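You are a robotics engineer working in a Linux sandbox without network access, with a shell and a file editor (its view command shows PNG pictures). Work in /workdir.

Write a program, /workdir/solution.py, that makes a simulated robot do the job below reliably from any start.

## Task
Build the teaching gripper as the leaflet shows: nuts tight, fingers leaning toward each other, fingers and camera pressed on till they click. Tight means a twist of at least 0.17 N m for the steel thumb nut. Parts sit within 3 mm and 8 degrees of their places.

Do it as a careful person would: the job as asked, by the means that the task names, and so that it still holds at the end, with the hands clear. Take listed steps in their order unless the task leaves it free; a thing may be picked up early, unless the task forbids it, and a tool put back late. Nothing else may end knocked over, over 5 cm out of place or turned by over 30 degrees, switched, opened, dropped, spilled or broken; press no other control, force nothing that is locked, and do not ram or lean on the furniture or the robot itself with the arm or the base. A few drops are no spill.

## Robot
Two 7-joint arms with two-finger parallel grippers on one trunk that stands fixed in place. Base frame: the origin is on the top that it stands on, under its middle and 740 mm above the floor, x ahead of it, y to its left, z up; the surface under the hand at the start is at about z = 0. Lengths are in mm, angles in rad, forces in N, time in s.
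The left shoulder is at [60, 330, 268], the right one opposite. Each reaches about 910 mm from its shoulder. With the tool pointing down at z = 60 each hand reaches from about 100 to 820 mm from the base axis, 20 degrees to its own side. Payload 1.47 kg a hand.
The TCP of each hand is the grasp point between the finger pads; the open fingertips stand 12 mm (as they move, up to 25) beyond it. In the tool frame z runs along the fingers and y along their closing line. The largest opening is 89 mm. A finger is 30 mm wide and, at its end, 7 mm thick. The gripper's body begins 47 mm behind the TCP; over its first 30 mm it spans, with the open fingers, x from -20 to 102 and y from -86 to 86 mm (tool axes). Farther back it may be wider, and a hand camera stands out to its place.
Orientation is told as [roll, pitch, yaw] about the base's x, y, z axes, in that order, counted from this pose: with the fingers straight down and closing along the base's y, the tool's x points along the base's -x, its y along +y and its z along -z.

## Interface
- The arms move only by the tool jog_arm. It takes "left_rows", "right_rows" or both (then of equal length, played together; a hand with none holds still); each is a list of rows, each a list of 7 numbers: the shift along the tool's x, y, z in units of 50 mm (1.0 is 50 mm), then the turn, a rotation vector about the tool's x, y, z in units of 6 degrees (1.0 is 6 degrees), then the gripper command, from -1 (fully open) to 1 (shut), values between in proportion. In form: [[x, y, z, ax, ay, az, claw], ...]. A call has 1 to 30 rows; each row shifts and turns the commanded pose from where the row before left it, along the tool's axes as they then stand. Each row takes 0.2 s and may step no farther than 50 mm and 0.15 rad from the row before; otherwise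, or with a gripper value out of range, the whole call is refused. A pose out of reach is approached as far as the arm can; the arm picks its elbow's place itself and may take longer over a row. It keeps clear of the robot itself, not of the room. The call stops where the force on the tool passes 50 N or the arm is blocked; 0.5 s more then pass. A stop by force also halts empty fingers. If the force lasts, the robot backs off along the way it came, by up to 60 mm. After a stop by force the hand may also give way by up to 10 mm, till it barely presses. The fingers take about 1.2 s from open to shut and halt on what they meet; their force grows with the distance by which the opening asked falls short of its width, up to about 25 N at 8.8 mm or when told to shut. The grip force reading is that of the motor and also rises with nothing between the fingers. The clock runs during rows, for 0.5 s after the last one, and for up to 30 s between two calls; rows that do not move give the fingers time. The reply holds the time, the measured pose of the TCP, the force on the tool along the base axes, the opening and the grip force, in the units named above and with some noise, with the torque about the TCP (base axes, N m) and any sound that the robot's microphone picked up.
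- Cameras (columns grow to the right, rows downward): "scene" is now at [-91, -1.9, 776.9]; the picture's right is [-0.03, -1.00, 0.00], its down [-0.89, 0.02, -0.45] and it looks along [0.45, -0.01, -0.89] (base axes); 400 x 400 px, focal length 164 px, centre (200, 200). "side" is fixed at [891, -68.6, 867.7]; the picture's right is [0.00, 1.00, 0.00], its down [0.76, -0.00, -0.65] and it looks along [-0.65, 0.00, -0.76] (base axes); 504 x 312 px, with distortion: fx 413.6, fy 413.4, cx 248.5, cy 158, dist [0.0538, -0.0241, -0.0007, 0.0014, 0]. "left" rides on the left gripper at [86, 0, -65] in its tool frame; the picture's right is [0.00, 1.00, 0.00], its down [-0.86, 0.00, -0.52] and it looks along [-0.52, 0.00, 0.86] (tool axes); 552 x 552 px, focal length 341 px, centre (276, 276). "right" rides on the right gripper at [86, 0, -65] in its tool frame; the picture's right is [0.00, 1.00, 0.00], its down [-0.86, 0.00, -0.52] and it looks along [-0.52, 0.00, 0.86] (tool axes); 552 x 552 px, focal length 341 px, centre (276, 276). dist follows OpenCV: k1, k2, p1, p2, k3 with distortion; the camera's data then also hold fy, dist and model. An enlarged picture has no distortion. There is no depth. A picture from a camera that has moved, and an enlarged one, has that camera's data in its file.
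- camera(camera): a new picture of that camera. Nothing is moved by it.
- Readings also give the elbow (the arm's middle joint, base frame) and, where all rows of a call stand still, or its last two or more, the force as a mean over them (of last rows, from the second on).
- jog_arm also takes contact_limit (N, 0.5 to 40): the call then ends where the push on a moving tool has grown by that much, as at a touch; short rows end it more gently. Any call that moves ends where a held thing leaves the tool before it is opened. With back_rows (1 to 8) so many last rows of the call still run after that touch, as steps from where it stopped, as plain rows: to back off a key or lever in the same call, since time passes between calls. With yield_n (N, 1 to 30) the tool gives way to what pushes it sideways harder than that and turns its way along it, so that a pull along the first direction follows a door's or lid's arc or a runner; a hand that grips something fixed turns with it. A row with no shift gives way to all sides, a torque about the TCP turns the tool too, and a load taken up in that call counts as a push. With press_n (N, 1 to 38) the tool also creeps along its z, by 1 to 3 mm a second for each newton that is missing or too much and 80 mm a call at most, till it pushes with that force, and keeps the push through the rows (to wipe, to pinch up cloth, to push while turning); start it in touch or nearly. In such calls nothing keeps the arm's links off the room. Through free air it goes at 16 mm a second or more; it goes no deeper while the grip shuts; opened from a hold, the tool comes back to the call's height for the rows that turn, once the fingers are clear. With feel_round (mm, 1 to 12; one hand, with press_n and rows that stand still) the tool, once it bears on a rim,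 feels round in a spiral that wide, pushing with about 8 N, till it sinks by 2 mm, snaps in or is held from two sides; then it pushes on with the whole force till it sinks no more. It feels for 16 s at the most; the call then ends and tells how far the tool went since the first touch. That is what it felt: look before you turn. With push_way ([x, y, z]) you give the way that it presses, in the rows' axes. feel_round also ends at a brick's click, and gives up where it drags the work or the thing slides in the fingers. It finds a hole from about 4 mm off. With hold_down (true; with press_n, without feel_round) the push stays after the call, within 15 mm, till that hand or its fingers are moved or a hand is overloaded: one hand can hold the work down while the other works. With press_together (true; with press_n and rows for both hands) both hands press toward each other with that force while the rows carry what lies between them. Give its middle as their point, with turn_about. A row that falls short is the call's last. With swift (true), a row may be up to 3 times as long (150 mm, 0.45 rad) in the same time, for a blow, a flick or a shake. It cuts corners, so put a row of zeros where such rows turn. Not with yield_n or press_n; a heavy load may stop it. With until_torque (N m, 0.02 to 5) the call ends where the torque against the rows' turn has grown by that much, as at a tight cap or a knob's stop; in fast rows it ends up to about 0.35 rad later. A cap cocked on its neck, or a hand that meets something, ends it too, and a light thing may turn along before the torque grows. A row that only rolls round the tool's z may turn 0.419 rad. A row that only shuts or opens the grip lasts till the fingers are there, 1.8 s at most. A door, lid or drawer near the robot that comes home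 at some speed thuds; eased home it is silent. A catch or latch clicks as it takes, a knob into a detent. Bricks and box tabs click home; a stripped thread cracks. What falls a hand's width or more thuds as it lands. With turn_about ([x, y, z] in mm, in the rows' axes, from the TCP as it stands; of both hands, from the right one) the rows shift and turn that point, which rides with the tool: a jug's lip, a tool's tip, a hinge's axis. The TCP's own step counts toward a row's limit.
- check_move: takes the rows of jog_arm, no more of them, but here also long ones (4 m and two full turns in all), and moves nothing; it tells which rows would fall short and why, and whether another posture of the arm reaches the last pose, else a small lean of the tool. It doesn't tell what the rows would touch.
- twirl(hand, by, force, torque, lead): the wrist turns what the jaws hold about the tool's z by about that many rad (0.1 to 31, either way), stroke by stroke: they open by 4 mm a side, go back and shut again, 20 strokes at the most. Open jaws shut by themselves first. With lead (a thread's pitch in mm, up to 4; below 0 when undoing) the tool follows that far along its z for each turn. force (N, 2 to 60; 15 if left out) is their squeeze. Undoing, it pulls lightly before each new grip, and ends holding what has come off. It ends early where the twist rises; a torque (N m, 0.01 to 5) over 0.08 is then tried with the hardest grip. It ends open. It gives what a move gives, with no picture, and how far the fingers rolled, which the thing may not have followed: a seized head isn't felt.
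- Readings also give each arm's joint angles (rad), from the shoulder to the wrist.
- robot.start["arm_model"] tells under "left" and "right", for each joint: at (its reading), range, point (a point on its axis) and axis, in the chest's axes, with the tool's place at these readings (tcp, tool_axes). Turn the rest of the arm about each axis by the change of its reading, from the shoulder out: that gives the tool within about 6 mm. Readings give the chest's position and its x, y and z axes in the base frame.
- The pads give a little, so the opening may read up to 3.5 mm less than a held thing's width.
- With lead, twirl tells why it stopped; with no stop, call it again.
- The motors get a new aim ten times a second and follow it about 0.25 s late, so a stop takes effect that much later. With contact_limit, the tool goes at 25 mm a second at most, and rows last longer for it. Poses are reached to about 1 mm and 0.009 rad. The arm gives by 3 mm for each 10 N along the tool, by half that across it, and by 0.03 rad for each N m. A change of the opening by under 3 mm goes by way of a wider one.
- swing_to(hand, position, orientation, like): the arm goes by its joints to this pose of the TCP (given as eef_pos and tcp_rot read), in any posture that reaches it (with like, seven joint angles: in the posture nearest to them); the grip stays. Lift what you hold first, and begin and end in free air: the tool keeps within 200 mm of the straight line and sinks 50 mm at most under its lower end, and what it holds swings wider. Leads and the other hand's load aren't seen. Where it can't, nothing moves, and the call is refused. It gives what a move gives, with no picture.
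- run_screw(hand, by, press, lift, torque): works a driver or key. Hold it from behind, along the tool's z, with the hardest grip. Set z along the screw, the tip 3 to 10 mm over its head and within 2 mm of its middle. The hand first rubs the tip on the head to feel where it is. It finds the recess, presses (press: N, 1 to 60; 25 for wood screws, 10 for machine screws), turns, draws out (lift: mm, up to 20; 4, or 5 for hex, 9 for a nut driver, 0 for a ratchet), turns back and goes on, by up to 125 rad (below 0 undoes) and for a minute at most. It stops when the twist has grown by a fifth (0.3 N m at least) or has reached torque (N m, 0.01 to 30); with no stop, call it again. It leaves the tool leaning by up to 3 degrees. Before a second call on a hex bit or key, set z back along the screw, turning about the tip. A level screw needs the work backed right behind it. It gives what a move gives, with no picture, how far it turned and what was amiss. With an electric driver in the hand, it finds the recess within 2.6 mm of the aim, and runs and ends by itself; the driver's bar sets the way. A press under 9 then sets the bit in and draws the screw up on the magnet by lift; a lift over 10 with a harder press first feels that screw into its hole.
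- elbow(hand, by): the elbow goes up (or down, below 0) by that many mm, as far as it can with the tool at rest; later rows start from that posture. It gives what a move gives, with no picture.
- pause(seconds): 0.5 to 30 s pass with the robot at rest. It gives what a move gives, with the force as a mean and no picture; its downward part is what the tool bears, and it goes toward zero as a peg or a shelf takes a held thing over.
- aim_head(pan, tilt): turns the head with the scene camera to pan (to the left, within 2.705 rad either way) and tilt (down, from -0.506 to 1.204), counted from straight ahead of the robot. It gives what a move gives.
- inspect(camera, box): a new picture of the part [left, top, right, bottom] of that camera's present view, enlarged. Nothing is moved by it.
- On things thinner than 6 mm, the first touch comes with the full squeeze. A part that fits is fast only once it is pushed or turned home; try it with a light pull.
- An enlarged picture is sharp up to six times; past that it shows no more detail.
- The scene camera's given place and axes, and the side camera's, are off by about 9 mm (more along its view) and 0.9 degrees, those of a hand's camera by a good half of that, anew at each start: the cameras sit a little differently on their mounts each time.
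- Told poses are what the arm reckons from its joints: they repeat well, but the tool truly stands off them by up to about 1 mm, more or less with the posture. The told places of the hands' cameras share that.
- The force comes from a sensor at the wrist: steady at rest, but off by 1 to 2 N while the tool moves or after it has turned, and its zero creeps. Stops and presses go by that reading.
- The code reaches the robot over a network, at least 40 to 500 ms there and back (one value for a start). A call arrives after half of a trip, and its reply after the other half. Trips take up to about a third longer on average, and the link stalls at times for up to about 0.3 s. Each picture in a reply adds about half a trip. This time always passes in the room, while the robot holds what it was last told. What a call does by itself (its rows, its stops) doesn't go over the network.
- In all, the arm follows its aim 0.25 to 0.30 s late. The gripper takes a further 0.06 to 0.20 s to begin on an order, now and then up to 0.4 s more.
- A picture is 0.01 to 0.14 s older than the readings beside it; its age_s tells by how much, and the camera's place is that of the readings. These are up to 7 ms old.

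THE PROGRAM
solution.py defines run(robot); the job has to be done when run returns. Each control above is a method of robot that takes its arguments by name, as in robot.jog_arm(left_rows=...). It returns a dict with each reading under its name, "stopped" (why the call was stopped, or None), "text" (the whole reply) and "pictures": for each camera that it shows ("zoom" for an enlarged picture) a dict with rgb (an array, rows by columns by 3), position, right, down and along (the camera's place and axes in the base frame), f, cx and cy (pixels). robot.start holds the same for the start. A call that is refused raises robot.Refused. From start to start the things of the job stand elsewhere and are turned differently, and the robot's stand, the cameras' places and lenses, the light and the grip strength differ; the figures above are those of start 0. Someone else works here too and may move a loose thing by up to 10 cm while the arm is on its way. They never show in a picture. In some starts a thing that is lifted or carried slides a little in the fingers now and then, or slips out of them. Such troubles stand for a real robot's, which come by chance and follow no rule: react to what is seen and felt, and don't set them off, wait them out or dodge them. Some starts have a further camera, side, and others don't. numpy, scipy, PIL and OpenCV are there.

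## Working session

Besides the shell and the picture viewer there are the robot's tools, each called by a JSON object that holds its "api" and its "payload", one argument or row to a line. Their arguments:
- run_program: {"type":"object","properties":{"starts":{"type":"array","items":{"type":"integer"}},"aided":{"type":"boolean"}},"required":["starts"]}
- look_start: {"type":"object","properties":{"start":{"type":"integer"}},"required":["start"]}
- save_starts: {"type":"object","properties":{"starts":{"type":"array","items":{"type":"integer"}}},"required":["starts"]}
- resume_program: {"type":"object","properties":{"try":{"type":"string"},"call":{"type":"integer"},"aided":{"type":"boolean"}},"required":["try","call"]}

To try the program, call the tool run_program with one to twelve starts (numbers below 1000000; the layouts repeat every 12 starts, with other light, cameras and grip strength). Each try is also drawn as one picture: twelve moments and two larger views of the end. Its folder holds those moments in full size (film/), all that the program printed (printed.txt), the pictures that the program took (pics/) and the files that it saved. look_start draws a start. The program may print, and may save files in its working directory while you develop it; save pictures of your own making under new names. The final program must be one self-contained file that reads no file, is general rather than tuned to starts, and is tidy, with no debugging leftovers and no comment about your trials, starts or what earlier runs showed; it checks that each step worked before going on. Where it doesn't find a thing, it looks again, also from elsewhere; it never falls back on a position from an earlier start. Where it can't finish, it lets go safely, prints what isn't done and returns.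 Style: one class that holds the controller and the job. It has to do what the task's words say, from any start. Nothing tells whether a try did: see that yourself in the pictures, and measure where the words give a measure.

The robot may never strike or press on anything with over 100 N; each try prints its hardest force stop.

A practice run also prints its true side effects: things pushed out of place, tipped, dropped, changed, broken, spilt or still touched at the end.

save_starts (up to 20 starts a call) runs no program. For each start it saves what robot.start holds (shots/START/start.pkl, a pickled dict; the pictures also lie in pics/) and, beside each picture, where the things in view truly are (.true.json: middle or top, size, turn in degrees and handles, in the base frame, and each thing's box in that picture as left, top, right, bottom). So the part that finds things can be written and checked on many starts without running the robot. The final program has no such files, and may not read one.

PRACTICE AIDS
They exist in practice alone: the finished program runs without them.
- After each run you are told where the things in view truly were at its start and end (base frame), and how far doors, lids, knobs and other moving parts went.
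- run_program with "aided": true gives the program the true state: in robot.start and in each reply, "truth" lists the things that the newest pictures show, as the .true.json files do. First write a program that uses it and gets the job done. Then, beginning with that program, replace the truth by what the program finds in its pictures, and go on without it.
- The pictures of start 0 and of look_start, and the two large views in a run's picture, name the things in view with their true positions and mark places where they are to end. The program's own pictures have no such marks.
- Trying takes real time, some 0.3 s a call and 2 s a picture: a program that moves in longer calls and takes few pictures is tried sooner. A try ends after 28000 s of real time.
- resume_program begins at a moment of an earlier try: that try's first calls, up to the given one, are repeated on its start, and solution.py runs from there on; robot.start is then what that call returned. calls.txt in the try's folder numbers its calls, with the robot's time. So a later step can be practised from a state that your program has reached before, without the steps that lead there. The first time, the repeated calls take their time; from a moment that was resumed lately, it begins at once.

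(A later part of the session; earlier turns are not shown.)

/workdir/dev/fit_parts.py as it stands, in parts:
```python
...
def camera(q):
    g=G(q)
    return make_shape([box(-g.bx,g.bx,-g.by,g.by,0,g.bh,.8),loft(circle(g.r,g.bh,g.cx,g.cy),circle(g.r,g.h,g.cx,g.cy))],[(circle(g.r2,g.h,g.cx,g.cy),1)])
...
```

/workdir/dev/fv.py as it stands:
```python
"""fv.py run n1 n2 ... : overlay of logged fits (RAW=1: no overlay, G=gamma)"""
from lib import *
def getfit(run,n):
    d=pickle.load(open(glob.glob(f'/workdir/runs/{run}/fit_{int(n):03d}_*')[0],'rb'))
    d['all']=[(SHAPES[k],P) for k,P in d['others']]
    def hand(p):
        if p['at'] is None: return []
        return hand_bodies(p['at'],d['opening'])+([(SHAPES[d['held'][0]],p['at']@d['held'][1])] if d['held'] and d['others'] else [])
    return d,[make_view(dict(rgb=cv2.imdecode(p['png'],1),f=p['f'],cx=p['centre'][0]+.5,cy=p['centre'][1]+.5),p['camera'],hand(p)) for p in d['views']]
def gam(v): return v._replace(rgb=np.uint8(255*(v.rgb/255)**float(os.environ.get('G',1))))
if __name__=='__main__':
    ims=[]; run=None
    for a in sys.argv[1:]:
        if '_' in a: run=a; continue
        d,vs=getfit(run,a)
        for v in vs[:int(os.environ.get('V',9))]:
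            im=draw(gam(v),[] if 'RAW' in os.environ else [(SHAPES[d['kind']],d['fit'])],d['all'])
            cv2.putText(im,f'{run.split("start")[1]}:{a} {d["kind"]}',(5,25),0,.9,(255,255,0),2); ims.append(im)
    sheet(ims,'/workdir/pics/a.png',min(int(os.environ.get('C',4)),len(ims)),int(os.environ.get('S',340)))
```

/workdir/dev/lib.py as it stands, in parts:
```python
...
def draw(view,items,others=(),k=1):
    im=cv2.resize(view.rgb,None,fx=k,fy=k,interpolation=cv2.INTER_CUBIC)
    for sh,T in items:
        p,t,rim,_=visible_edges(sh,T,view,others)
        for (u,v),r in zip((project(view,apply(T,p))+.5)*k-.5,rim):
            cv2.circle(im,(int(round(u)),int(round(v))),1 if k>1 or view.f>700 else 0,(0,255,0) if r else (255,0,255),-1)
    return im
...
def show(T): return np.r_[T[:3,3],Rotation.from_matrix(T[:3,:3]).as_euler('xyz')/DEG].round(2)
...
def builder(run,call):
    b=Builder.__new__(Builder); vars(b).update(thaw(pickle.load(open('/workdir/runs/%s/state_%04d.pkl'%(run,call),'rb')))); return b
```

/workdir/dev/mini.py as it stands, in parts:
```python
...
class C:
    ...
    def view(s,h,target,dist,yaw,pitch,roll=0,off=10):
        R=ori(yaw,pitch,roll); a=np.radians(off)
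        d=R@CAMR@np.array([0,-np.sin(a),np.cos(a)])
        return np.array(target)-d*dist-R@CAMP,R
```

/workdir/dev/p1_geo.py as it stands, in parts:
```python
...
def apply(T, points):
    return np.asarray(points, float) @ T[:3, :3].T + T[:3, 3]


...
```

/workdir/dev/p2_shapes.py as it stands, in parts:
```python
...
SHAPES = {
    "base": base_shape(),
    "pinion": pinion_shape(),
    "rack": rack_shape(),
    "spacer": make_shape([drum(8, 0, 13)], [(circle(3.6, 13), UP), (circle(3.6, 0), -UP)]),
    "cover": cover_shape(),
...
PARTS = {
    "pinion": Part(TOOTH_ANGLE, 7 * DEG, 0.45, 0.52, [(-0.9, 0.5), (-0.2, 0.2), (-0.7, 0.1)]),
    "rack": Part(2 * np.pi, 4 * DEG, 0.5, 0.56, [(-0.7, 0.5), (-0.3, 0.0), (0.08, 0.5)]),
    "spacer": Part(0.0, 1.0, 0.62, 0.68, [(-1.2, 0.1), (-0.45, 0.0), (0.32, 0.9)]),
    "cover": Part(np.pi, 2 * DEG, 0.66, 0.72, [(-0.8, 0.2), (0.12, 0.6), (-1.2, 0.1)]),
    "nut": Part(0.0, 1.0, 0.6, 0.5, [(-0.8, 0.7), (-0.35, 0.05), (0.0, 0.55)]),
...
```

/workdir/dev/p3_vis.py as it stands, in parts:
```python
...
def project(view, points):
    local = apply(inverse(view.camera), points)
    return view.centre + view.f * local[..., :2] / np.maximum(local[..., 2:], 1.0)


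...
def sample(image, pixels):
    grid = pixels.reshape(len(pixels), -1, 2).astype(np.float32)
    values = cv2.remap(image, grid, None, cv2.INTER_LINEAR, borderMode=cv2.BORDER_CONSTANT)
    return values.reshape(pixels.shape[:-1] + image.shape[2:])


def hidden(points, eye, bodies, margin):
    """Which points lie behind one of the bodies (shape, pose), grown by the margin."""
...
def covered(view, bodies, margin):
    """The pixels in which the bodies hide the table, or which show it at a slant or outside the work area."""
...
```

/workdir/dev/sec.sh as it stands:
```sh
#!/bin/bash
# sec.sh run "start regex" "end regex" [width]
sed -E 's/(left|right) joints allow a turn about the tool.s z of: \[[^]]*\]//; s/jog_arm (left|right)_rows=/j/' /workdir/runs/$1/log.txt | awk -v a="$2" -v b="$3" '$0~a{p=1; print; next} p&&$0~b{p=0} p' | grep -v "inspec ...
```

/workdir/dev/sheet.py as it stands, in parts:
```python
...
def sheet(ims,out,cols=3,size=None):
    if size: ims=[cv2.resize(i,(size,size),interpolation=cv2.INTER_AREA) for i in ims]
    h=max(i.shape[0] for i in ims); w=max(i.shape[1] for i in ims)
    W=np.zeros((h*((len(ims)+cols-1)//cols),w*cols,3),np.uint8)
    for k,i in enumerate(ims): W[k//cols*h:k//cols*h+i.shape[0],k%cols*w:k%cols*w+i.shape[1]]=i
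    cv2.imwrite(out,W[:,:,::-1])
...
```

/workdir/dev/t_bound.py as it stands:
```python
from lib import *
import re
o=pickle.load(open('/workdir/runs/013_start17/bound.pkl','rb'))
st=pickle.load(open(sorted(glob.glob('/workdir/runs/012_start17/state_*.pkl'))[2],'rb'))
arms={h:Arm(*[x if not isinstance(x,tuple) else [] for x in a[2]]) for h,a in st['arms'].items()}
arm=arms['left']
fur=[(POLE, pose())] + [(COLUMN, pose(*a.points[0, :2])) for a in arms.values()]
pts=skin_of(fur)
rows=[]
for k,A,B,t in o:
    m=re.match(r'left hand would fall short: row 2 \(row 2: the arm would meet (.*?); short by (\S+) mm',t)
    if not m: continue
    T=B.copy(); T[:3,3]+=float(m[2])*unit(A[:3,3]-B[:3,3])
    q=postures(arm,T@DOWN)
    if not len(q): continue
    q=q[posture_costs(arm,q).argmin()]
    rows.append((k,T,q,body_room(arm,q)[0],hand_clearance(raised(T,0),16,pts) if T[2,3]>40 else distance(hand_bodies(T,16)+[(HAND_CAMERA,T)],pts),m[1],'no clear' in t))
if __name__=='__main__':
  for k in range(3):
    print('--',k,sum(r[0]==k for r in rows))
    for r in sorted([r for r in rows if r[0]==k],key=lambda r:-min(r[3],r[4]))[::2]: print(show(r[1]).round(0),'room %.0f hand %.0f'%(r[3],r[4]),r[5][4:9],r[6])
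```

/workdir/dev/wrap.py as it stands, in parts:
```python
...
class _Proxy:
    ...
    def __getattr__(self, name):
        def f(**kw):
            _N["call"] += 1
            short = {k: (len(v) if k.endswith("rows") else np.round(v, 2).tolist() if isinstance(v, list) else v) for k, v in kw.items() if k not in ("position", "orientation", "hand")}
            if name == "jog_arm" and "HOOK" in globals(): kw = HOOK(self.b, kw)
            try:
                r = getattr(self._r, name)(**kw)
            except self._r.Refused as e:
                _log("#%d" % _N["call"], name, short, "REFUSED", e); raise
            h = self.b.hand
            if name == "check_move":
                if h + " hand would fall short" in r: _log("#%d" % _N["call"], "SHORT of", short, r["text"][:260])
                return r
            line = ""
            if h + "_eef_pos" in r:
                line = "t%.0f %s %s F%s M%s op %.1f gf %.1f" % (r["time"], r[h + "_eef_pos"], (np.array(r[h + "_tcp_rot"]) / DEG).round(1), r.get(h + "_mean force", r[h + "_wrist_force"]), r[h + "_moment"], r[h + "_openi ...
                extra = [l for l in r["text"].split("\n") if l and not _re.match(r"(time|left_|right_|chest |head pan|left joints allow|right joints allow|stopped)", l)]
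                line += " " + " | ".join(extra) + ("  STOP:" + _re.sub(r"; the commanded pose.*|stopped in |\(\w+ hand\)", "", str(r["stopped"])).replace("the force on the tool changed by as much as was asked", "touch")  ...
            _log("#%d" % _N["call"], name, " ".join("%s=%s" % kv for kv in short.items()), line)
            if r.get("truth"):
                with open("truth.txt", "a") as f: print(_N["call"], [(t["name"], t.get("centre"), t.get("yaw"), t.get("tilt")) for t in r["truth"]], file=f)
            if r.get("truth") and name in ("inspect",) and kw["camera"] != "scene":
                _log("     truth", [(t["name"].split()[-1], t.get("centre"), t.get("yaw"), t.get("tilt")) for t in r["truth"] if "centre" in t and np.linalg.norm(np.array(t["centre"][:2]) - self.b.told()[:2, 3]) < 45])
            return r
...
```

```bash
cd /workdir/dev; V=2 S=400 python fv.py 014_start17 63 014_start24 14 014_start28 14 15 27 014_start32 28 2>&1 | tail -3; for s in 17 24 28 32; do grep -h "FIT.*\(find_tumbled\|any_way\)" ../runs/014_start$s/log.txt | sed 's/^ *//; s/moved.*//' | head -6; echo; done
```

```text
FIT11 find_tumbled pinion Fit([330.7 -0.5 57.4 -179.8 0.7 1.2] sc 0.65 seen 0.99 n 1005) 
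FIT12 any_way_up pinion Fit([330.8 -0.4 45.3 -0.0 0.3 -101.5] sc 0.74 seen 0.98 n 1500) 
FIT20 any_way_up rack Fit([206.8 183.8 0.7 0.1 0.0 5.4] sc 0.74 seen 1.00 n 1996) 
FIT28 any_way_up rack Fit([247.1 252.1 0.6 -0.0 0.1 -33.5] sc 0.62 seen 1.00 n 1982) 
FIT60 find_tumbled cover Fit([340.6 -15.8 0.0 0.0 0.0 0.0] sc 0.00 seen 0.00 n 0) 
FIT61 find_tumbled cover Fit([360.1 -62.5 63.4 13.6 41.6 6.7] sc 0.70 seen 0.99 n 1121) 

FIT14 find_tumbled rack Fit([481.3 73.5 27.8 71.4 -11.8 96.3] sc 0.56 seen 0.65 n 668) 
FIT15 any_way_up rack Fit([359.8 251.3 0.3 0.1 0.0 15.2] sc 0.74 seen 1.00 n 1953) 
FIT31 any_way_up rack Fit([358.5 354.6 -0.0 0.0 0.3 0.2] sc 0.69 seen 1.00 n 1994) 
FIT47 any_way_up rack Fit([357.9 353.3 -0.4 0.2 0.0 -0.3] sc 0.73 seen 1.00 n 2054) 
FIT63 any_way_up rack Fit([484.4 33.4 25.7 25.3 72.5 29.0] sc 0.23 seen 0.77 n 1170) 
FIT64 find_tumbled rack Fit([490.9 53.4 65.1 0.0 0.0 0.0] sc 0.00 seen 0.00 n 0) 

FIT14 find_tumbled rack Fit([476.3 36.5 60.9 92.6 17.2 87.3] sc 0.46 seen 0.70 n 662) 
FIT15 any_way_up rack Fit([475.9 1.6 80.5 -98.9 71.1 -101.6] sc 0.24 seen 0.98 n 1424) 
FIT16 any_way_up rack Fit([235.8 229.9 -0.1 -0.2 0.1 2.7] sc 0.62 seen 1.00 n 2000) 
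FIT24 any_way_up rack Fit([510.4 200.6 14.7 -17.9 -1.8 -7.0] sc 0.25 seen 0.40 n 678) 
FIT25 any_way_up rack Fit([489.3 113.3 10.5 -107.7 68.4 70.2] sc 0.23 seen 0.86 n 1251) 
FIT26 any_way_up rack Fit([502.1 269.0 39.5 -85.6 -71.0 77.1] sc 0.16 seen 0.49 n 1027) 

FIT28 find_tumbled spacer Fit([266.3 -97.2 56.4 169.4 60.3 74.6] sc 0.61 seen 0.55 n 88) 
FIT29 any_way_up spacer Fit([273.1 -104.6 54.8 -104.8 -26.8 97.0] sc 0.40 seen 0.45 n 137) 
FIT30 find_tumbled spacer Fit([420.6 9.1 86.5 5.0 68.1 -12.7] sc 0.63 seen 1.00 n 192) 
FIT31 any_way_up spacer Fit([424.2 0.5 89.1 -87.8 -22.4 -20.4] sc 0.15 seen 1.00 n 288) 
FIT32 any_way_up spacer Fit([280.0 -234.1 -0.2 -0.3 0.2 93.7] sc 0.87 seen 1.00 n 287) 
FIT38 any_way_up spacer Fit([109.1 -125.6 12.7 179.8 -0.3 93.3] sc 0.81 seen 1.00 n 287) 
```

View /workdir/pics/a.png

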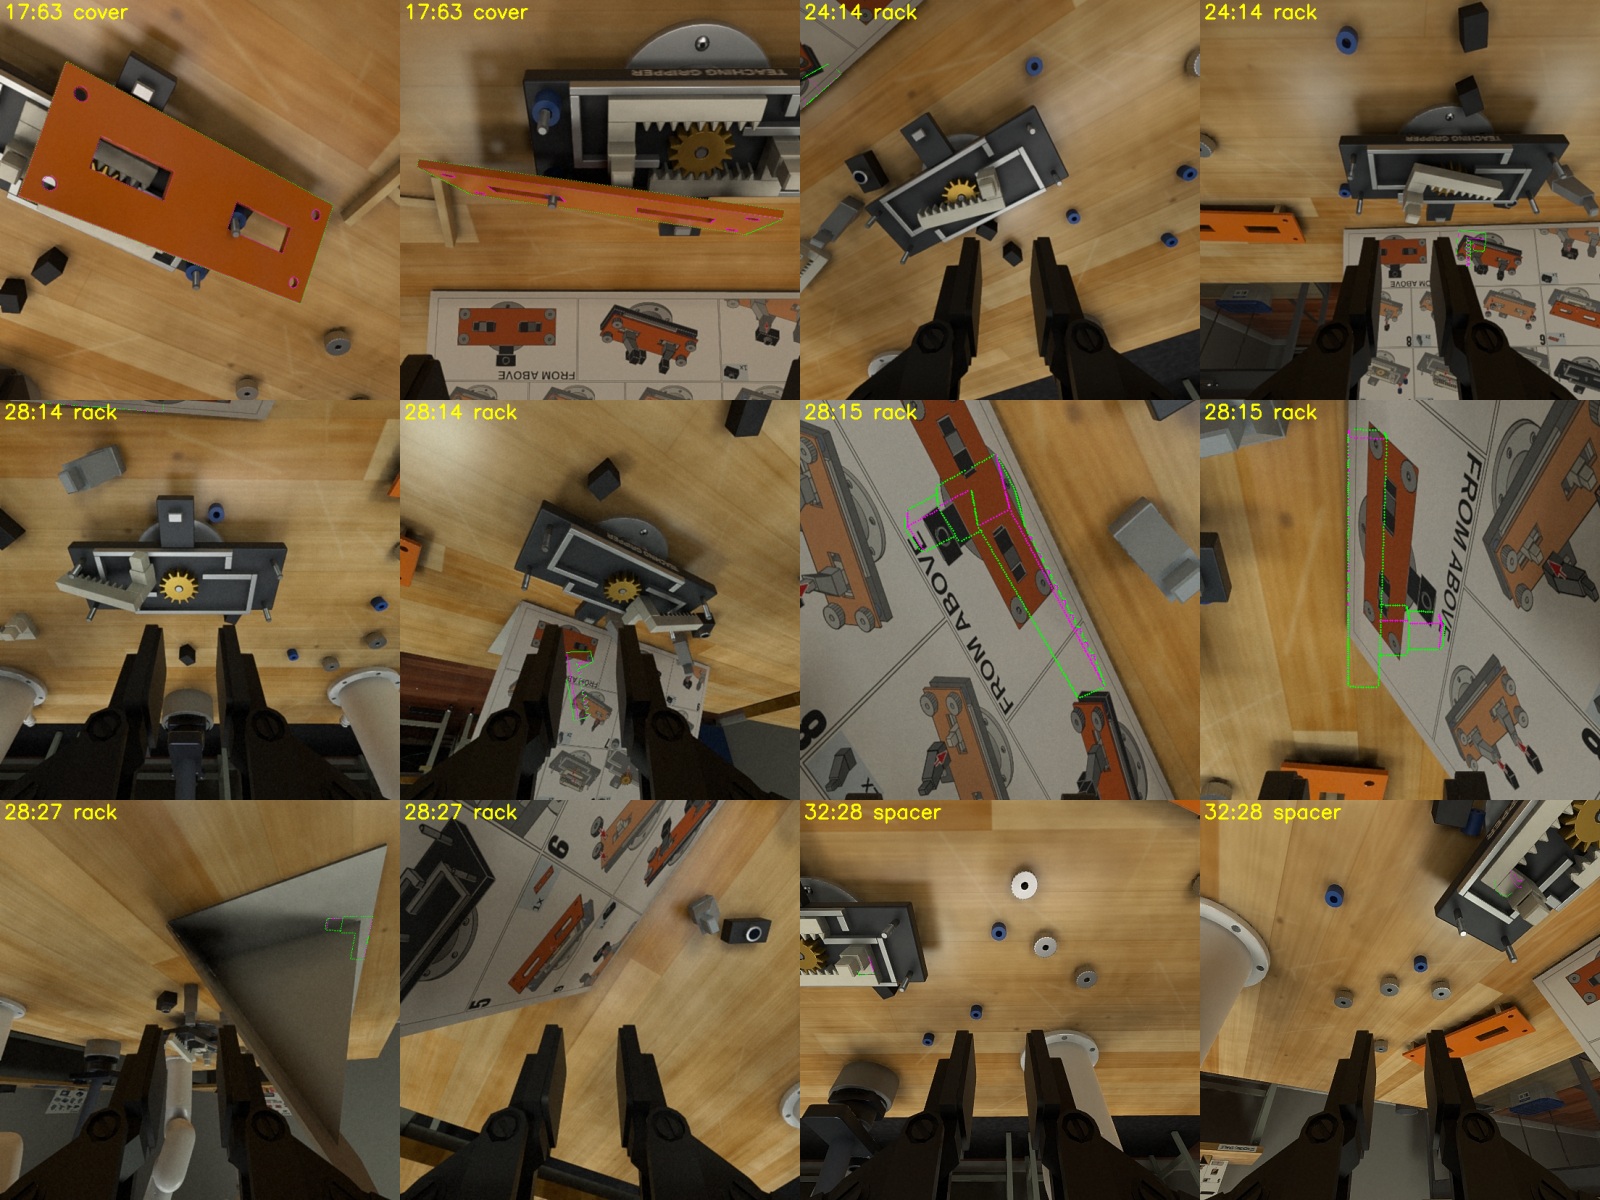

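```bash
cd /workdir/dev; ls ../runs | tr '\n' ' '; echo; for f in ../runs/*/log.txt; do if grep -q "left the tool" $f; then echo "== $f"; grep -B7 "left the tool" $f | grep "^ *#\|INJECT\|--" | grep -v "inspect\|camera" | sed 's/^ *//; s/F\[.*op/op/; s/jog_arm//' | cut -c1-170 | tail -14; fi; done
```

```text
002_start0 003_start0 004_start0 005_start0 006_start0 007_start10 008_start0 008_start1 008_start11 008_start2 008_start3 008_start4 008_start5 008_start6 008_start7 008_start8 008_start9 009_start1 009_start6 010_start6 011_start12 011_start14 011_start15 011_start16 011_start19 011_start20 011_start22 011_start23 012_start13 012_start15 012_start17 012_start19 012_start21 013_start17 014_start17 014_start19 014_start24 014_start26 014_start28 014_start32 
== ../runs/011_start15/log.txt
#227  right_rows=2 t522 [258.9, -260.7, 66.7] [   0.1  -21.9 -163.8] op 34.0 gf 0.0 
#228  right_rows=10 contact_limit=8 t525 [244.1, -264.6, 30.4] [   0.1  -21.9 -163.8] op 34.0 gf 0.1 
#229  right_rows=3 t527 [244.6, -264.5, 30.5] [   0.2  -21.9 -163.8] op 23.6 gf 28.0 
#230  right_rows=8 t529 [266.4, -258.3, 88.0] [   0.1  -21.8 -163.9] op 7.6 gf 1.6 
#231  right_rows=2 t530 [266.2, -258.3, 87.8] [   0.1  -21.9 -163.8] op 0.0 gf 22.6   STOP:row 1 : the held thing left the tool
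--
#244  right_rows=2 t560 [206.9, -287.3, 64.7] [  -0.2  -30.  -167.1] op 34.8 gf 0.1 
#245  right_rows=10 contact_limit=8 t562 [187.5, -292.6, 30.9] [  -0.2  -30.  -167.1] op 34.8 gf 0.1 
#246  right_rows=3 t564 [187.7, -292.6, 30.5] [  -0.2  -30.  -167.1] op 23.2 gf 28.2 
#247  right_rows=8 t567 [214.2, -286.4, 80.0] [  -0.2  -29.9 -167.1] op 0.0 gf 22.2   STOP:row 8 : the held thing left the tool
--
#417  left_rows=7 t1842 [496.8, 279.6, 89.9] [-0.1  0.3 76.7] op 22.0 gf 27.8 
#418  left_rows=2 t1843 [496.7, 279.5, 89.6] [-0.1  0.3 76.7] op 22.0 gf 28.0 
#419 swing_to like=[0.35, -0.14, 0.45, 2.48, 0.09, 0.8, 2.3] t1848 [376.5, 84.2, 126.5] [   0.     0.1 -130.8] opped : the held thing left the tool
== ../runs/012_start21/log.txt
#160  left_rows=2 t398 [189.9, 215.3, 68.6] [   0.4  -30.2 -172.6] op 26.0 gf 0.1 
#161  left_rows=10 contact_limit=8 t400 [170.2, 212.1, 34.9] [   0.4  -30.2 -172.5] op 26.0 gf 0.1 
#162  left_rows=3 t403 [170.4, 212.2, 34.9] [   0.4  -30.2 -172.5] op 15.9 gf 22.9 
#163  left_rows=8 t405 [200.6, 217.0, 88.5] [   0.4  -30.2 -172.5] op 0.0 gf 18.5   STOP:row 8 : the held thing left the tool
== ../runs/014_start24/log.txt
#649  left_rows=2 t1727 [358.4, 352.7, 75.1] [   0.    -0.1 -179.8] ops so far: 1, the hardest at 50 N
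#650  left_rows=10 contact_limit=8 t1729 [359.1, 353.0, 35.4] [   0.    -0.1 -179.8] ops so far: 1, the hardest at 50 N
#651  left_rows=3 t1731 [358.9, 353.0, 35.4] [   0.     0.4 -179.8] ops so far: 1, the hardest at 50 N
#652  left_rows=8 t1733 [358.8, 352.6, 97.5] [   0.1    0.4 -179.8] ops so far: 1, the hardest at 50 N
#653  left_rows=2 t1734 [358.8, 352.6, 97.3] [   0.1    0.4 -179.8] ops so far: 1, the hardest at 50 N  STOP:row 1 : the held thing left the tool
```

```bash
cd /workdir/dev; ./sec.sh 014_start19 "do_step nut 4" "xxx" 330 | grep "SHORT\|>pick\|swing" | sed 's/(nut, [^)]*)//; s/SHORT of//; s/right hand would fall short: //; s/F\[.*//' | cut -c1-250 | head -40
```

```text
>pick  Plan(5.7 right g[-3.7 0.0 32.5 0.0 -30.0 0.0] w24 pick[153.7 -348.5 32.2 0.0 -30.0 165.6] place[307.0 95.4 95.6 0.0 -29.9 -150.0]) view
#587  {'right_rows': 28} row 28 (row 28: the arm would meet the robot's body; short by 26.0 mm and 0.0 rad; no clear posture reaches the last pose from here)
#588  {'right_rows': 29} row 29 (row 29: the arm would meet the robot's body; short by 26.0 mm and 0.0 rad; no clear posture reaches the last pose from here)
#591 swing_to like=[0.85, -1.46, -1.55, 2.97, -1.11, 1.78, 0.95] t1850 [180.8, -355.2, 360.1] [  0.1 -30.2 165.4] 
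#592  {'right_rows': 3} row 3 (row 3: the arm would meet the robot's body; short by 25.0 mm and 0.0 rad; no clear posture reaches the last pose from here)
>pick  Plan(6.2 left g[-3.7 0.0 32.5 0.0 -30.0 0.0] w24 pick[151.9 -347.0 32.4 0.0 -30.0 -164.8] place[305.8 90.7 94.9 -0.0 -30.0 150.1]) view
#602  {'left_rows': 6} left hand would fall short: row 6 (row 6: the arm would meet the robot's body; short by 47.0 mm and 0.0 rad; no clear posture reaches the last pose from here)
>pick  Plan(5.9 right g[9.9 0.0 29.5 0.0 60.0 0.0] w24 pick[160.2 -347.6 29.2 0.0 60.0 1.2] place[298.9 85.0 92.7 0.1 60.1 -119.9]) view
#610  {'right_rows': 13} row 13 (row 13: the arm would meet the robot's body; short by 17.0 mm and 0.0 rad; no clear posture reaches the last pose from here)
#611  {'right_rows': 9} row 9 (row 9: the arm would meet the robot's body; short by 17.0 mm and 0.0 rad; no clear posture reaches the last pose from here)
#614 swing_to like=[1.21, 0.67, -1.09, 2.64, 0.45, 1.38, 2.6] t1923 [207.9, -346.6, 340.0] [ 0.  60.1  1.2] 
#615  {'right_rows': 3} row 3 (row 3: the arm would meet the robot's body; short by 17.0 mm and 0.0 rad; no clear posture reaches the last pose from here)
>pick  Plan(7.5 left g[9.9 0.0 29.5 0.0 60.0 0.0] w24 pick[157.9 -344.8 29.2 -0.0 60.0 17.4] place[311.1 97.5 92.0 -0.0 60.0 30.0]) view
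#624  {'left_rows': 11} left hand would fall short: row 11 (row 11: the arm would meet the robot's body; short by 25.0 mm and 0.0 rad; no clear posture reaches the last pose from here)
#625  {'left_rows': 11} left hand would fall short: row 11 (row 11: the arm would meet the robot's body; short by 25.0 mm and 0.0 rad; no clear posture reaches the last pose from here)
#628 swing_to like=[0.78, 1.32, 0.72, 1.04, 0.37, 1.14, -1.95] t1966 [203.9, -330.9, 339.3] [-0.2 60.1 17.2] 
#629  {'left_rows': 3} left hand would fall short: row 3 (row 3: the arm would meet the robot's body; short by 25.0 mm and 0.0 rad; no clear posture reaches the last pose from here)
>pick  Plan(8.1 right g[14.5 0.0 27.6 0.0 60.0 0.0] w24 pick[153.2 -362.5 27.5 0.0 60.0 -76.1] place[296.6 81.0 90.7 0.1 60.1 -119.9]) view
#637  {'right_rows': 11} row 11 (row 11: the arm would meet the robot's body; short by 38.0 mm and 0.0 rad; no clear posture reaches the last pose from here)
#638  {'right_rows': 11} row 11 (row 11: the arm would meet the robot's body; short by 38.0 mm and 0.0 rad; no clear posture reaches the last pose from here)
#641 swing_to like=[0.44, 0.88, -1.22, 2.69, 0.86, 1.67, 2.6] t2010 [164.6, -408.5, 339.9] [  0.   59.9 -76.2] 
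#642  {'right_rows': 3} row 3 (row 3: the arm would meet the robot's body; short by 37.0 mm and 0.0 rad; no clear posture reaches the last pose from here)
>pick  Plan(9.6 right g[14.5 0.0 27.6 0.0 60.0 0.0] w24 pick[157.6 -335.2 27.5 -0.0 60.0 58.1] place[296.6 81.0 90.7 0.1 60.1 -119.9]) view
#647  {'right_rows': 8} row 8 (row 8: the arm would meet the robot's body; short by 46.0 mm and 0.0 rad; no clear posture reaches the last pose from here)
#648  {'right_rows': 7} row 7 (row 7: the arm would meet the robot's body; short by 46.0 mm and 0.0 rad; no clear posture reaches the last pose from here)
#651 swing_to like=[1.98, 0.55, -1.09, 2.8, 0.2, 1.15, 2.6] t2038 [182.5, -295.0, 339.7] [ 0.3 60.  58.4] 
#652  {'right_rows': 3} row 3 (row 3: the arm would meet the robot's body; short by 46.0 mm and 0.0 rad; no clear posture reaches the last pose from here)
>pick  Plan(9.6 right g[-12.2 0.0 31.1 0.0 -30.0 0.0] w24 pick[158.7 -339.4 30.8 -0.0 -30.0 -137.0] place[300.7 105.3 94.2 0.1 -30.0 -75.1]) view
#658  {'right_rows': 27} row 27 (row 27: the arm would meet the robot's body; short by 55.0 mm and 0.0 rad; no clear posture reaches the last pose from here)
#659  {'right_rows': 27} row 27 (row 27: the arm would meet the robot's body; short by 54.0 mm and 0.0 rad; no clear posture reaches the last pose from here)
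#662 swing_to like=[-0.77, 0.94, 1.35, 2.82, 2.13, -1.16, -2.2] t2073 [178.8, -320.5, 379.9] [   0.2  -30.1 -137.2] 
#663  {'right_rows': 3} row 2, 3 (row 2: the arm would meet the robot's body; short by 26.0 mm and 0.0 rad; no clear posture reaches the last pose from here)
>pick  Plan(10.1 right g[-12.2 0.0 31.1 0.0 -30.0 0.0] w24 pick[153.0 -359.6 30.8 0.0 -30.0 106.2] place[300.7 105.3 94.2 0.1 -30.0 -75.1]) view
#667  {'right_rows': 28} row 27, 28 (row 27: the arm would meet the robot's body; short by 27.0 mm and 0.0 rad; no clear posture reaches the last pose from here)
#668  {'right_rows': 28} row 27, 28 (row 27: the arm would meet the robot's body; short by 27.0 mm and 0.0 rad; no clear posture reaches the last pose from here)
#671 swing_to like=[0.31, 0.97, -1.36, 2.86, -2.09, -1.19, 2.2] t2098 [160.6, -386.2, 380.2] [ -0.2 -30.1 106.3] 
#672  {'right_rows': 3} row 2, 3 (row 2: the arm would meet the robot's body; short by 27.0 mm and 0.0 rad; no clear posture reaches the last pose from here)
>pick  Plan(11.2 left g[-3.7 0.0 32.5 0.0 -30.0 0.0] w24 pick[151.7 -347.1 32.4 0.0 -30.0 -164.3] place[305.8 90.7 94.9 -0.0 -30.0 150.1]) view
#681  {'left_rows': 7} left hand would fall short: row 7 (row 7: the arm would meet the robot's body; short by 47.0 mm and 0.0 rad; no clear posture reaches the last pose from here)
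>pick  Plan(12.0 left g[9.9 0.0 29.5 0.0 60.0 0.0] w24 pick[157.5 -342.8 29.3 -0.0 60.0 28.8] place[311.1 97.5 92.0 -0.0 60.0 30.0]) view
```

```bash
cd /workdir/dev; cat > t.py <<'E'
from t_bound import *
out=[]
for k,T,q,room,hand,what,_ in rows:
    if k!=1:
        tip=apply(T,[0,0,-25.4]); s=arms['left' if k==2 else 'right'].points[0]
        r=np.linalg.norm(tip[:2]-s[:2])
        if r<125: out.append((round(tip[2]),round(r),k,what[4:9],*show(T)[4:].round()))
for o in sorted(out): print(*o)
b=builder('014_start19',577); print(b.arms['right'].points[0])
E
python t.py
```

```text
5 114 0 other -10.0 -131.0
6 89 0 other -20.0 -100.0
6 91 2 robot -20.0 157.0
6 108 0 other 20.0 109.0
6 109 0 other 20.0 103.0
6 123 2 robot 20.0 7.0
8 87 2 robot -30.0 179.0
8 91 2 robot -30.0 173.0
8 113 2 robot -30.0 -138.0
8 113 2 robot -30.0 87.0
9 93 0 robot 35.0 17.0
9 98 0 robot 35.0 42.0
9 100 2 robot 35.0 19.0
9 102 2 robot 35.0 4.0
11 89 2 robot -40.0 -144.0
11 91 2 robot -40.0 108.0
65 106 2 robot -10.0 167.0
66 110 2 robot -20.0 99.0
68 100 0 robot -30.0 165.0
68 104 0 robot -30.0 -103.0
69 95 0 other 35.0 14.0
69 101 0 other 35.0 51.0
69 101 2 robot 35.0 -113.0
69 106 0 other 35.0 2.0
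69 115 0 other 35.0 97.0
71 104 0 robot -40.0 -109.0
71 110 0 robot -40.0 -32.0
125 120 2 robot 0.0 65.0
126 88 2 robot -20.0 142.0
126 101 2 robot -20.0 -156.0
126 120 2 robot -20.0 105.0
129 97 2 robot 35.0 -3.0
129 98 2 robot 35.0 -36.0
131 80 2 robot -40.0 164.0
195 112 2 robot 10.0 -6.0
195 115 2 robot 10.0 59.0
196 106 0 other -20.0 -168.0
196 114 2 robot 20.0 44.0
198 121 2 robot -30.0 -98.0
199 82 2 robot 35.0 13.0
199 121 0 other 35.0 63.0
201 87 2 robot -40.0 139.0
201 121 2 robot -40.0 102.0
[  59.834 -330.012  268.   ]
```

```bash
cd /workdir/dev; ./sec.sh 014_start26 "do_step cover" "do_step nut 1" 230 | grep -v "^#.* j[0-9]\|truth\|face\|LOOSE" | head -50
```

```text
>do_step cover
>fetch cover 0
>plan (cover, [506.5 -277.7 15.6 -0.0 -0.2 159.3]) cover {left,right}
<plan (Plan(1.6 right g[0.0 0.0 8.3 0.0 0.0 90.0] w80 pick[506.5 -277.7 24.0 -0.2 0.0 -110.7] place[329.7 0.1 65.7 0.0 0.0 -89.8]), True) 
>note (cover, [508.2 -279.6 15.7 -0.0 0.0 159.4])
>plan (cover, [508.2 -279.6 15.7 -0.0 0.0 159.4]) cover (right)
<plan (Plan(1.6 right g[0.0 0.0 8.3 0.0 0.0 90.0] w80 pick[508.2 -279.6 24.1 0.0 0.0 -110.6] place[329.7 0.1 65.7 0.0 0.0 -89.8]), True) 
>pick (cover, [508.2 -279.6 15.7 -0.0 0.0 159.4]) Plan(1.6 right g[0.0 0.0 8.3 0.0 0.0 90.0] w80 pick[508.2 -279.6 24.1 0.0 0.0 -110.6] place[329.7 0.1 65.7 0.0 0.0 -89.8]) view
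FIT65 pick cover Fit([508.0 -279.8 15.6 0.0 0.0 159.5] sc 0.94 seen 0.92 n 453) moved [-0.23 -0.2  -0.17] [-0.08  0.01  0.05]
FIT66 pick cover Fit([508.0 -279.7 15.6 0.0 0.0 159.5] sc 0.94 seen 0.96 n 1029) moved [-0.17 -0.12 -0.15] [-0.05  0.02  0.05]
INJECT cover
>let_go
>search cover (508.30, -280.20, 0)
>look_about cover (508.30, -280.20, 0)
>note (cover, [508.6 -278.7 15.6 -0.1 0.0 158.9])
<look_about True 
<search True 
<still_holds False 
<pick False cpu 3
<fetch None cpu 7
>fetch cover 0
>plan (cover, [508.6 -278.7 15.6 -0.1 0.0 158.9]) cover {left,right}
<plan (Plan(1.7 right g[0.0 0.0 8.3 0.0 0.0 90.0] w80 pick[508.6 -278.7 24.0 0.0 0.1 -111.1] place[329.7 0.1 65.7 0.0 0.0 -89.8]), True) 
>note (cover, [508.5 -278.5 15.7 -0.0 0.0 158.9])
>examine (cover, [508.5 -278.5 15.7 -0.0 0.0 158.9])
FIT67 any_way_up cover Fit([508.5 -278.8 20.4 -180.0 -0.2 -21.1] sc 0.92 seen 0.99 n 1694) moved [-0.08 -0.26  4.67] [ 64.62 167.79   0.05]
cpu 7
<examine (cover, [508.5 -278.8 20.4 -180.0 -0.2 -21.1]) cpu 8
>plan (cover, [508.5 -278.8 20.4 -180.0 -0.2 -21.1]) cover (right)
<plan (None, True) 
<fetch None cpu 12
>fetch cover 0
>plan (cover, [508.5 -278.8 20.4 -180.0 -0.2 -21.1]) cover {left,right}
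<plan (None, True) 
>note (cover, [508.3 -279.4 15.6 0.0 0.0 159.0])
<review None cpu 4
>examine (cover, [508.3 -279.4 15.6 0.0 0.0 159.0])
FIT68 any_way_up cover Fit([508.4 -279.1 20.3 180.0 -0.2 159.0] sc 0.90 seen 0.99 n 1743) moved [0.05 0.3  4.71] [-167.96   64.58    0.22]
cpu 6
<examine (cover, [508.4 -279.1 20.3 180.0 -0.2 159.0]) cpu 7
>plan (cover, [508.4 -279.1 20.3 180.0 -0.2 159.0]) cover (right)
<plan (None, True) 
<fetch None cpu 13
>fetch cover 0
>plan (cover, [508.4 -279.1 20.3 180.0 -0.2 159.0]) cover {left,right}
<plan (None, True) 
>note (cover, [508.4 -278.8 15.7 0.0 -0.0 158.9])
>examine (cover, [508.4 -278.8 15.7 0.0 -0.0 158.9])
FIT69 any_way_up cover Fit([508.3 -278.8 20.5 179.9 -0.1 158.9] sc 0.90 seen 0.99 n 1717) moved [-0.08 -0.05  4.77] [-167.87   64.66    0.18]
cpu 6
```

```bash
cd /workdir/dev; V=3 S=320 C=5 python fv.py 014_start32 55 56 57 58 52 2>&1 | tail -3; grep -h "FIT5[2-9]\|FIT6" ../runs/014_start32/log.txt | sed 's/^ *//; s/moved.*//'; grep -n -B12 -A3 "passed its limit" ../runs/014_start24/log.txt | sed 's/^[0-9]*. *//' | grep -v truth| cut -c1-220
```

```text
FIT6 calibrate other Fit([332.8 -31.5 195.6 0.2 21.2 20.1] sc 0.76 seen 0.68 n 355) 
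FIT52 any_way_up spacer Fit([430.4 -108.0 11.1 -95.2 11.3 -94.4] sc 0.46 seen 0.74 n 189) 
FIT53 any_way_up spacer Fit([447.2 65.4 7.9 -90.4 -0.6 176.8] sc 0.34 seen 0.60 n 154) 
FIT54 any_way_up spacer Fit([452.6 155.4 7.0 -85.8 81.9 -179.4] sc 0.33 seen 0.56 n 158) 
FIT55 find_tumbled spacer Fit([497.7 130.9 72.0 4.2 67.5 -174.6] sc 0.76 seen 0.66 n 103) 
FIT56 any_way_up spacer Fit([491.9 136.5 74.9 69.4 -71.7 6.5] sc 0.51 seen 0.39 n 116) 
FIT57 find_tumbled spacer Fit([471.7 67.2 53.9 168.2 62.5 165.6] sc 0.68 seen 0.67 n 108) 
FIT58 any_way_up spacer Fit([479.5 70.1 53.7 -157.8 -1.3 88.0] sc 0.61 seen 0.11 n 25) 
FIT59 pick spacer Fit([481.3 69.5 53.7 -157.8 -1.3 88.0] sc 0.00 seen 0.00 n 0) 
FIT60 pick spacer Fit([478.8 65.9 53.9 -157.8 -1.3 86.2] sc 0.55 seen 0.12 n 18) 
FIT61 any_way_up spacer Fit([450.0 37.4 7.6 84.0 -78.9 -83.6] sc 0.04 seen 0.62 n 147) 
FIT62 any_way_up spacer Fit([451.1 135.8 3.7 8.6 -3.5 176.0] sc 0.06 seen 0.72 n 184) 
FIT63 any_way_up spacer Fit([484.1 70.6 42.4 4.5 -68.4 -5.2] sc 0.00 seen 0.00 n 0) 
FIT64 find_tumbled spacer Fit([485.4 10.0 32.6 3.9 66.3 178.9] sc 0.71 seen 0.50 n 96) 
FIT65 any_way_up spacer Fit([474.0 11.1 37.7 -176.1 66.3 178.9] sc 0.00 seen 0.00 n 0) 
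FIT66 find_tumbled spacer Fit([483.0 32.6 63.7 178.6 87.0 -11.8] sc 0.65 seen 0.70 n 114) 
FIT67 any_way_up spacer Fit([469.9 30.3 57.5 91.8 0.2 82.0] sc 0.57 seen 0.43 n 100) 
FIT68 any_way_up spacer Fit([471.0 29.9 56.4 -171.9 84.7 175.5] sc 0.60 seen 0.34 n 70) 
FIT69 any_way_up spacer Fit([469.7 29.5 53.2 -93.3 -0.7 -105.5] sc 0.55 seen 0.32 n 60) 
#129 jog_arm left_rows=2 t320 [329.2, -50.5, 114.2] [0.2 0.5 0. ] F[-0.03, -0.13, -0.5] M[0.01, 0.0, -0.01] op 16.1 gf 27.7 
>measure_seat rack 1
#130 inspect camera=left box=[112, 122, 450, 460] 
FIT21 sight pinion Fit([329.8 -0.9 45.2 -0.0 -0.1 -0.1] sc 0.00 seen 0.00 n 0) moved [0. 0. 0.] [0. 0. 0.]
FIT22 measure_seat base Fit([329.5 -1.0 45.3 -0.0 -0.1 -0.0] sc 0.68 seen 0.47 n 602) moved [-0.3  -0.12  0.16] [-0.   -0.01  0.03]
<measure_seat [329.4 -51.0 45.3 -0.0 -0.1 -0.0] 
>measure_held
#131 inspect camera=left box=[132, 132, 552, 552] 
FIT23 held_fit rack Fit([-1.1 0.0 -34.5 0.4 -0.3 -0.1] sc 0.82 seen 0.90 n 493) moved [-0.2   0.03  0.55] [ 0.39 -0.21  0.07]
>settle [330.7 -50.7 94.9 -0.5 0.7 0.1]
#133 jog_arm left_rows=5 t322 [335.5, -54.1, 111.0] [-1.3  0.3  0.1] F[0.1, 0.1, 1.0] M[-0.02, -0.01, 0.0] op 16.1 gf 28.2 stops so far: 1, the hardest at 50 N  STOP:row 5 : the force on the tool passed its limit at 50 N
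>insert rack 1 [330.7 -50.7 79.9 -0.5 0.7 0.1]
#134 jog_arm left_rows=21 contact_limit=3 t323 [335.7, -54.2, 110.9] [-1.3  0.4  0.2] F[0.2, 0.1, 0.6] M[-0.03, 0.02, -0.01] op 16.1 gf 27.2 stops so far: 1, the hardest at 50 N  STOP:row 3 : touch
#135 jog_arm left_rows=30 press_n=3 push_way=[-0.01, 0.02, 1.0] t330 [334.7, -54.4, 111.1] [-1.6  0.1  0.1] F[0.4, -0.2, 2.7] M[-0.03, -0.01, 0.0] op 16.1 gf 27.8 stops so far: 1, the hardest at 50 N
```

View /workdir/pics/a.png

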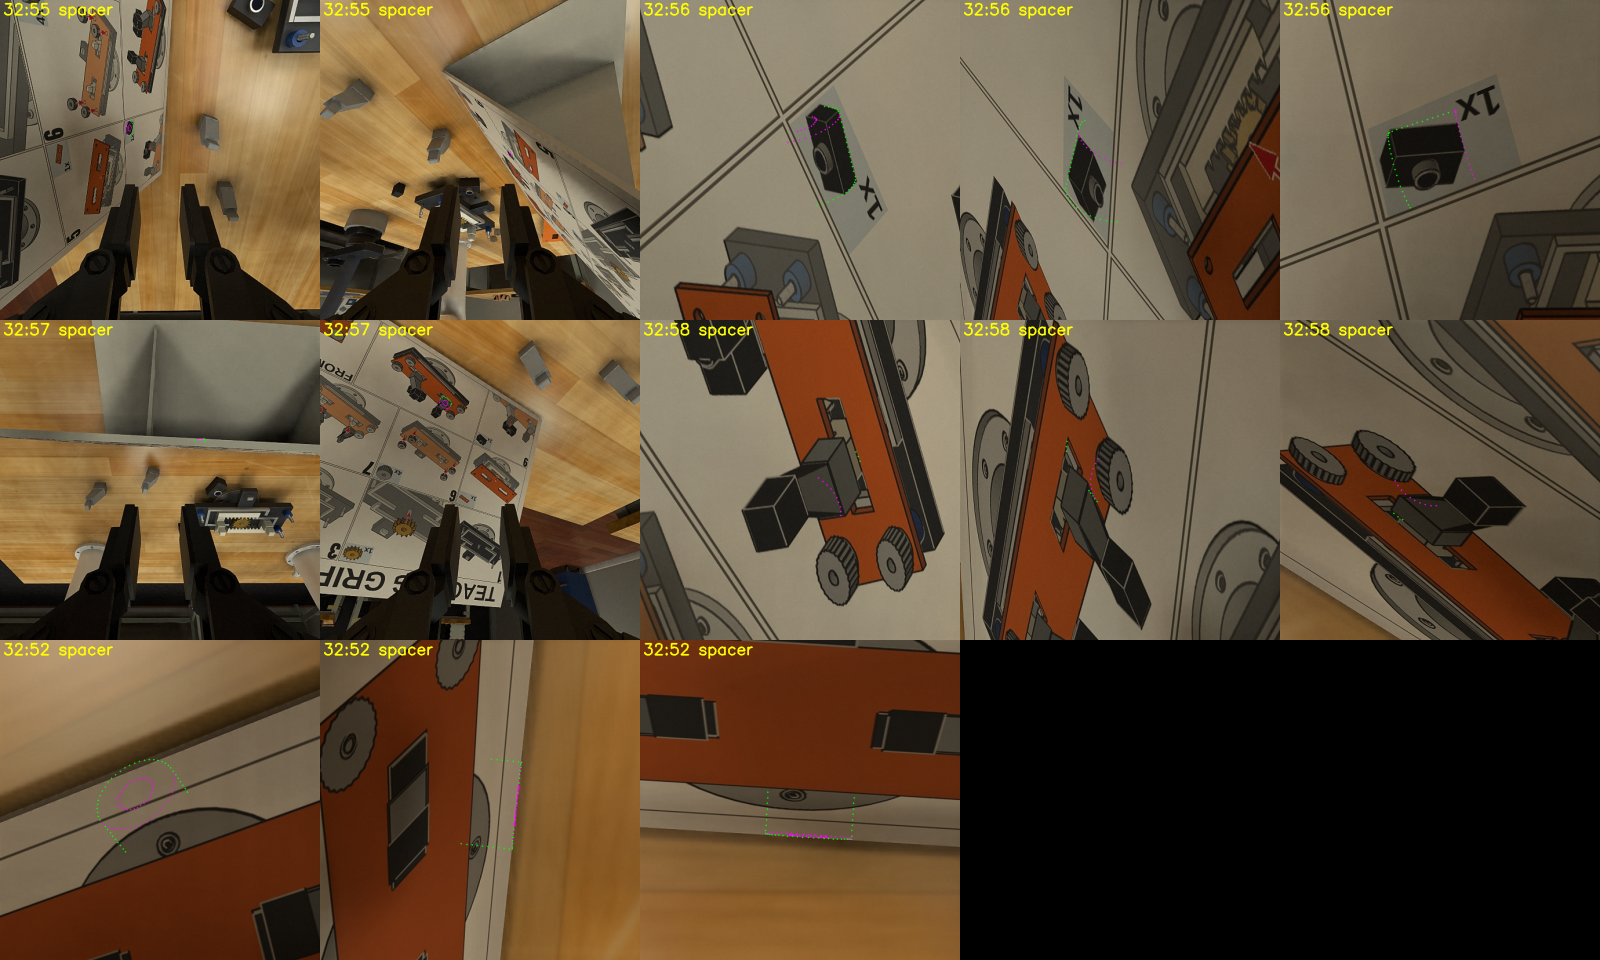

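```bash
cd /workdir/dev; cat > t.py <<'E'
from fv import *
import collections
D=collections.defaultdict(list)
def col(kind,T,view,others):
    shape = SHAPES[kind]
    mask=covered(view,others+list(view.hand),1.5)
    if mask.mean()>.9: return None
    table=np.median(view.rgb[~mask],axis=0)
    points = apply(T, shape.skin[::len(shape.skin) // 100])
    pixels = project(view, points[~hidden(points, view.camera[:3, 3], others +list(view.hand)+ [(shape, T)], -0.7)])
    pixels = pixels[((pixels > 0) & (pixels < len(view.rgb) - 1)).all(1)]
    if len(pixels)<8: return None
    red, green, blue = np.log((sample(view.rgb, pixels) + 5.0) / (table + 5.0)).T
    return np.median([green, red - green, blue - green], axis=1)
for f in sorted(glob.glob('/workdir/runs/01[24]*/fit_*_pick_*.pkl')):
    d,vs=getfit(f.split('/')[-2],f.split('fit_')[1][:3])
    if len(vs)==2:
        c=col(d['kind'],d['fit'],vs[1],d['all'])
        if c is not None: D[d['kind']].append(c)
        if d['kind']=='spacer':
          for k,T in d['others']:
            if k in('leaflet','base'):
                c=col(k,T,vs[1],[o for o in d['all'] if o[0] is not SHAPES[k]])
                if c is not None: D[k].append(c)
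for k,v in D.items(): print(k,len(v),*[np.percentile(np.array(v)[:,i],[0,10,50,90,100]).round(2) for i in range(3)],PARTS[k].colour if k in PARTS else '')
ims=[]
for run,n in (('014_start32',55),('014_start28',27),('014_start24',14),('014_start32',57)):
    d,vs=getfit(run,n)
    for v in vs:
        im=draw(v,[o for o in d['all'] if o[0] is SHAPES['leaflet']],k=2); ims.append(im)
sheet(ims,'/workdir/pics/a.png',4,450)
E
python t.py
```

```text
pinion 14 [-0.67 -0.52 -0.36 -0.19 -0.11] [-0.05 -0.02  0.03  0.05  0.08] [-0.46 -0.4  -0.32 -0.16 -0.11] [(-0.9, 0.5), (-0.2, 0.2), (-0.7, 0.1)]
rack 32 [-0.25 -0.22 -0.14 -0.02  0.07] [-0.19 -0.16 -0.14 -0.11 -0.1 ] [0.21 0.22 0.26 0.28 0.31] [(-0.7, 0.5), (-0.3, 0.0), (0.08, 0.5)]
spacer 41 [-0.77 -0.7  -0.6  -0.49 -0.45] [-0.27 -0.24 -0.18 -0.14 -0.11] [0.39 0.48 0.55 0.62 0.65] [(-1.2, 0.1), (-0.45, 0.0), (0.32, 0.9)]
base 27 [-1.07 -0.97 -0.68 -0.51 -0.4 ] [-0.24 -0.23 -0.2  -0.05 -0.03] [0.06 0.18 0.35 0.4  0.44] 
cover 10 [-0.36 -0.35 -0.32 -0.25 -0.23] [0.17 0.21 0.24 0.27 0.32] [-0.41 -0.4  -0.18 -0.15 -0.04] [(-0.8, 0.2), (0.12, 0.6), (-1.2, 0.1)]
nut 20 [-0.58 -0.49 -0.36 -0.13 -0.09] [-0.14 -0.12 -0.1  -0.06 -0.04] [0.13 0.15 0.21 0.31 0.33] [(-0.8, 0.7), (-0.35, 0.05), (0.0, 0.55)]
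finger 8 [-0.53 -0.5  -0.39 -0.22 -0.19] [-0.2  -0.18 -0.15 -0.1  -0.08] [0.13 0.23 0.3  0.34 0.38] [(-0.9, 0.1), (-0.3, 0.02), (0.12, 0.55)]
tip 8 [-1.59 -1.49 -1.18 -1.02 -0.92] [-0.12 -0.11 -0.03 -0.01 -0.01] [0.09 0.1  0.12 0.23 0.33] [(-2.6, -0.35), (-0.25, 0.1), (-0.05, 0.45)]
camera 4 [-0.93 -0.91 -0.85 -0.73 -0.68] [-0.23 -0.21 -0.16 -0.13 -0.13] [0.3  0.31 0.35 0.4  0.42] [(-2.6, -0.3), (-0.25, 0.1), (-0.05, 0.45)]
leaflet 2 [-0.12 -0.11 -0.08 -0.05 -0.04] [-0.11 -0.11 -0.1  -0.1  -0.1 ] [0.23 0.23 0.24 0.24 0.24] 
```

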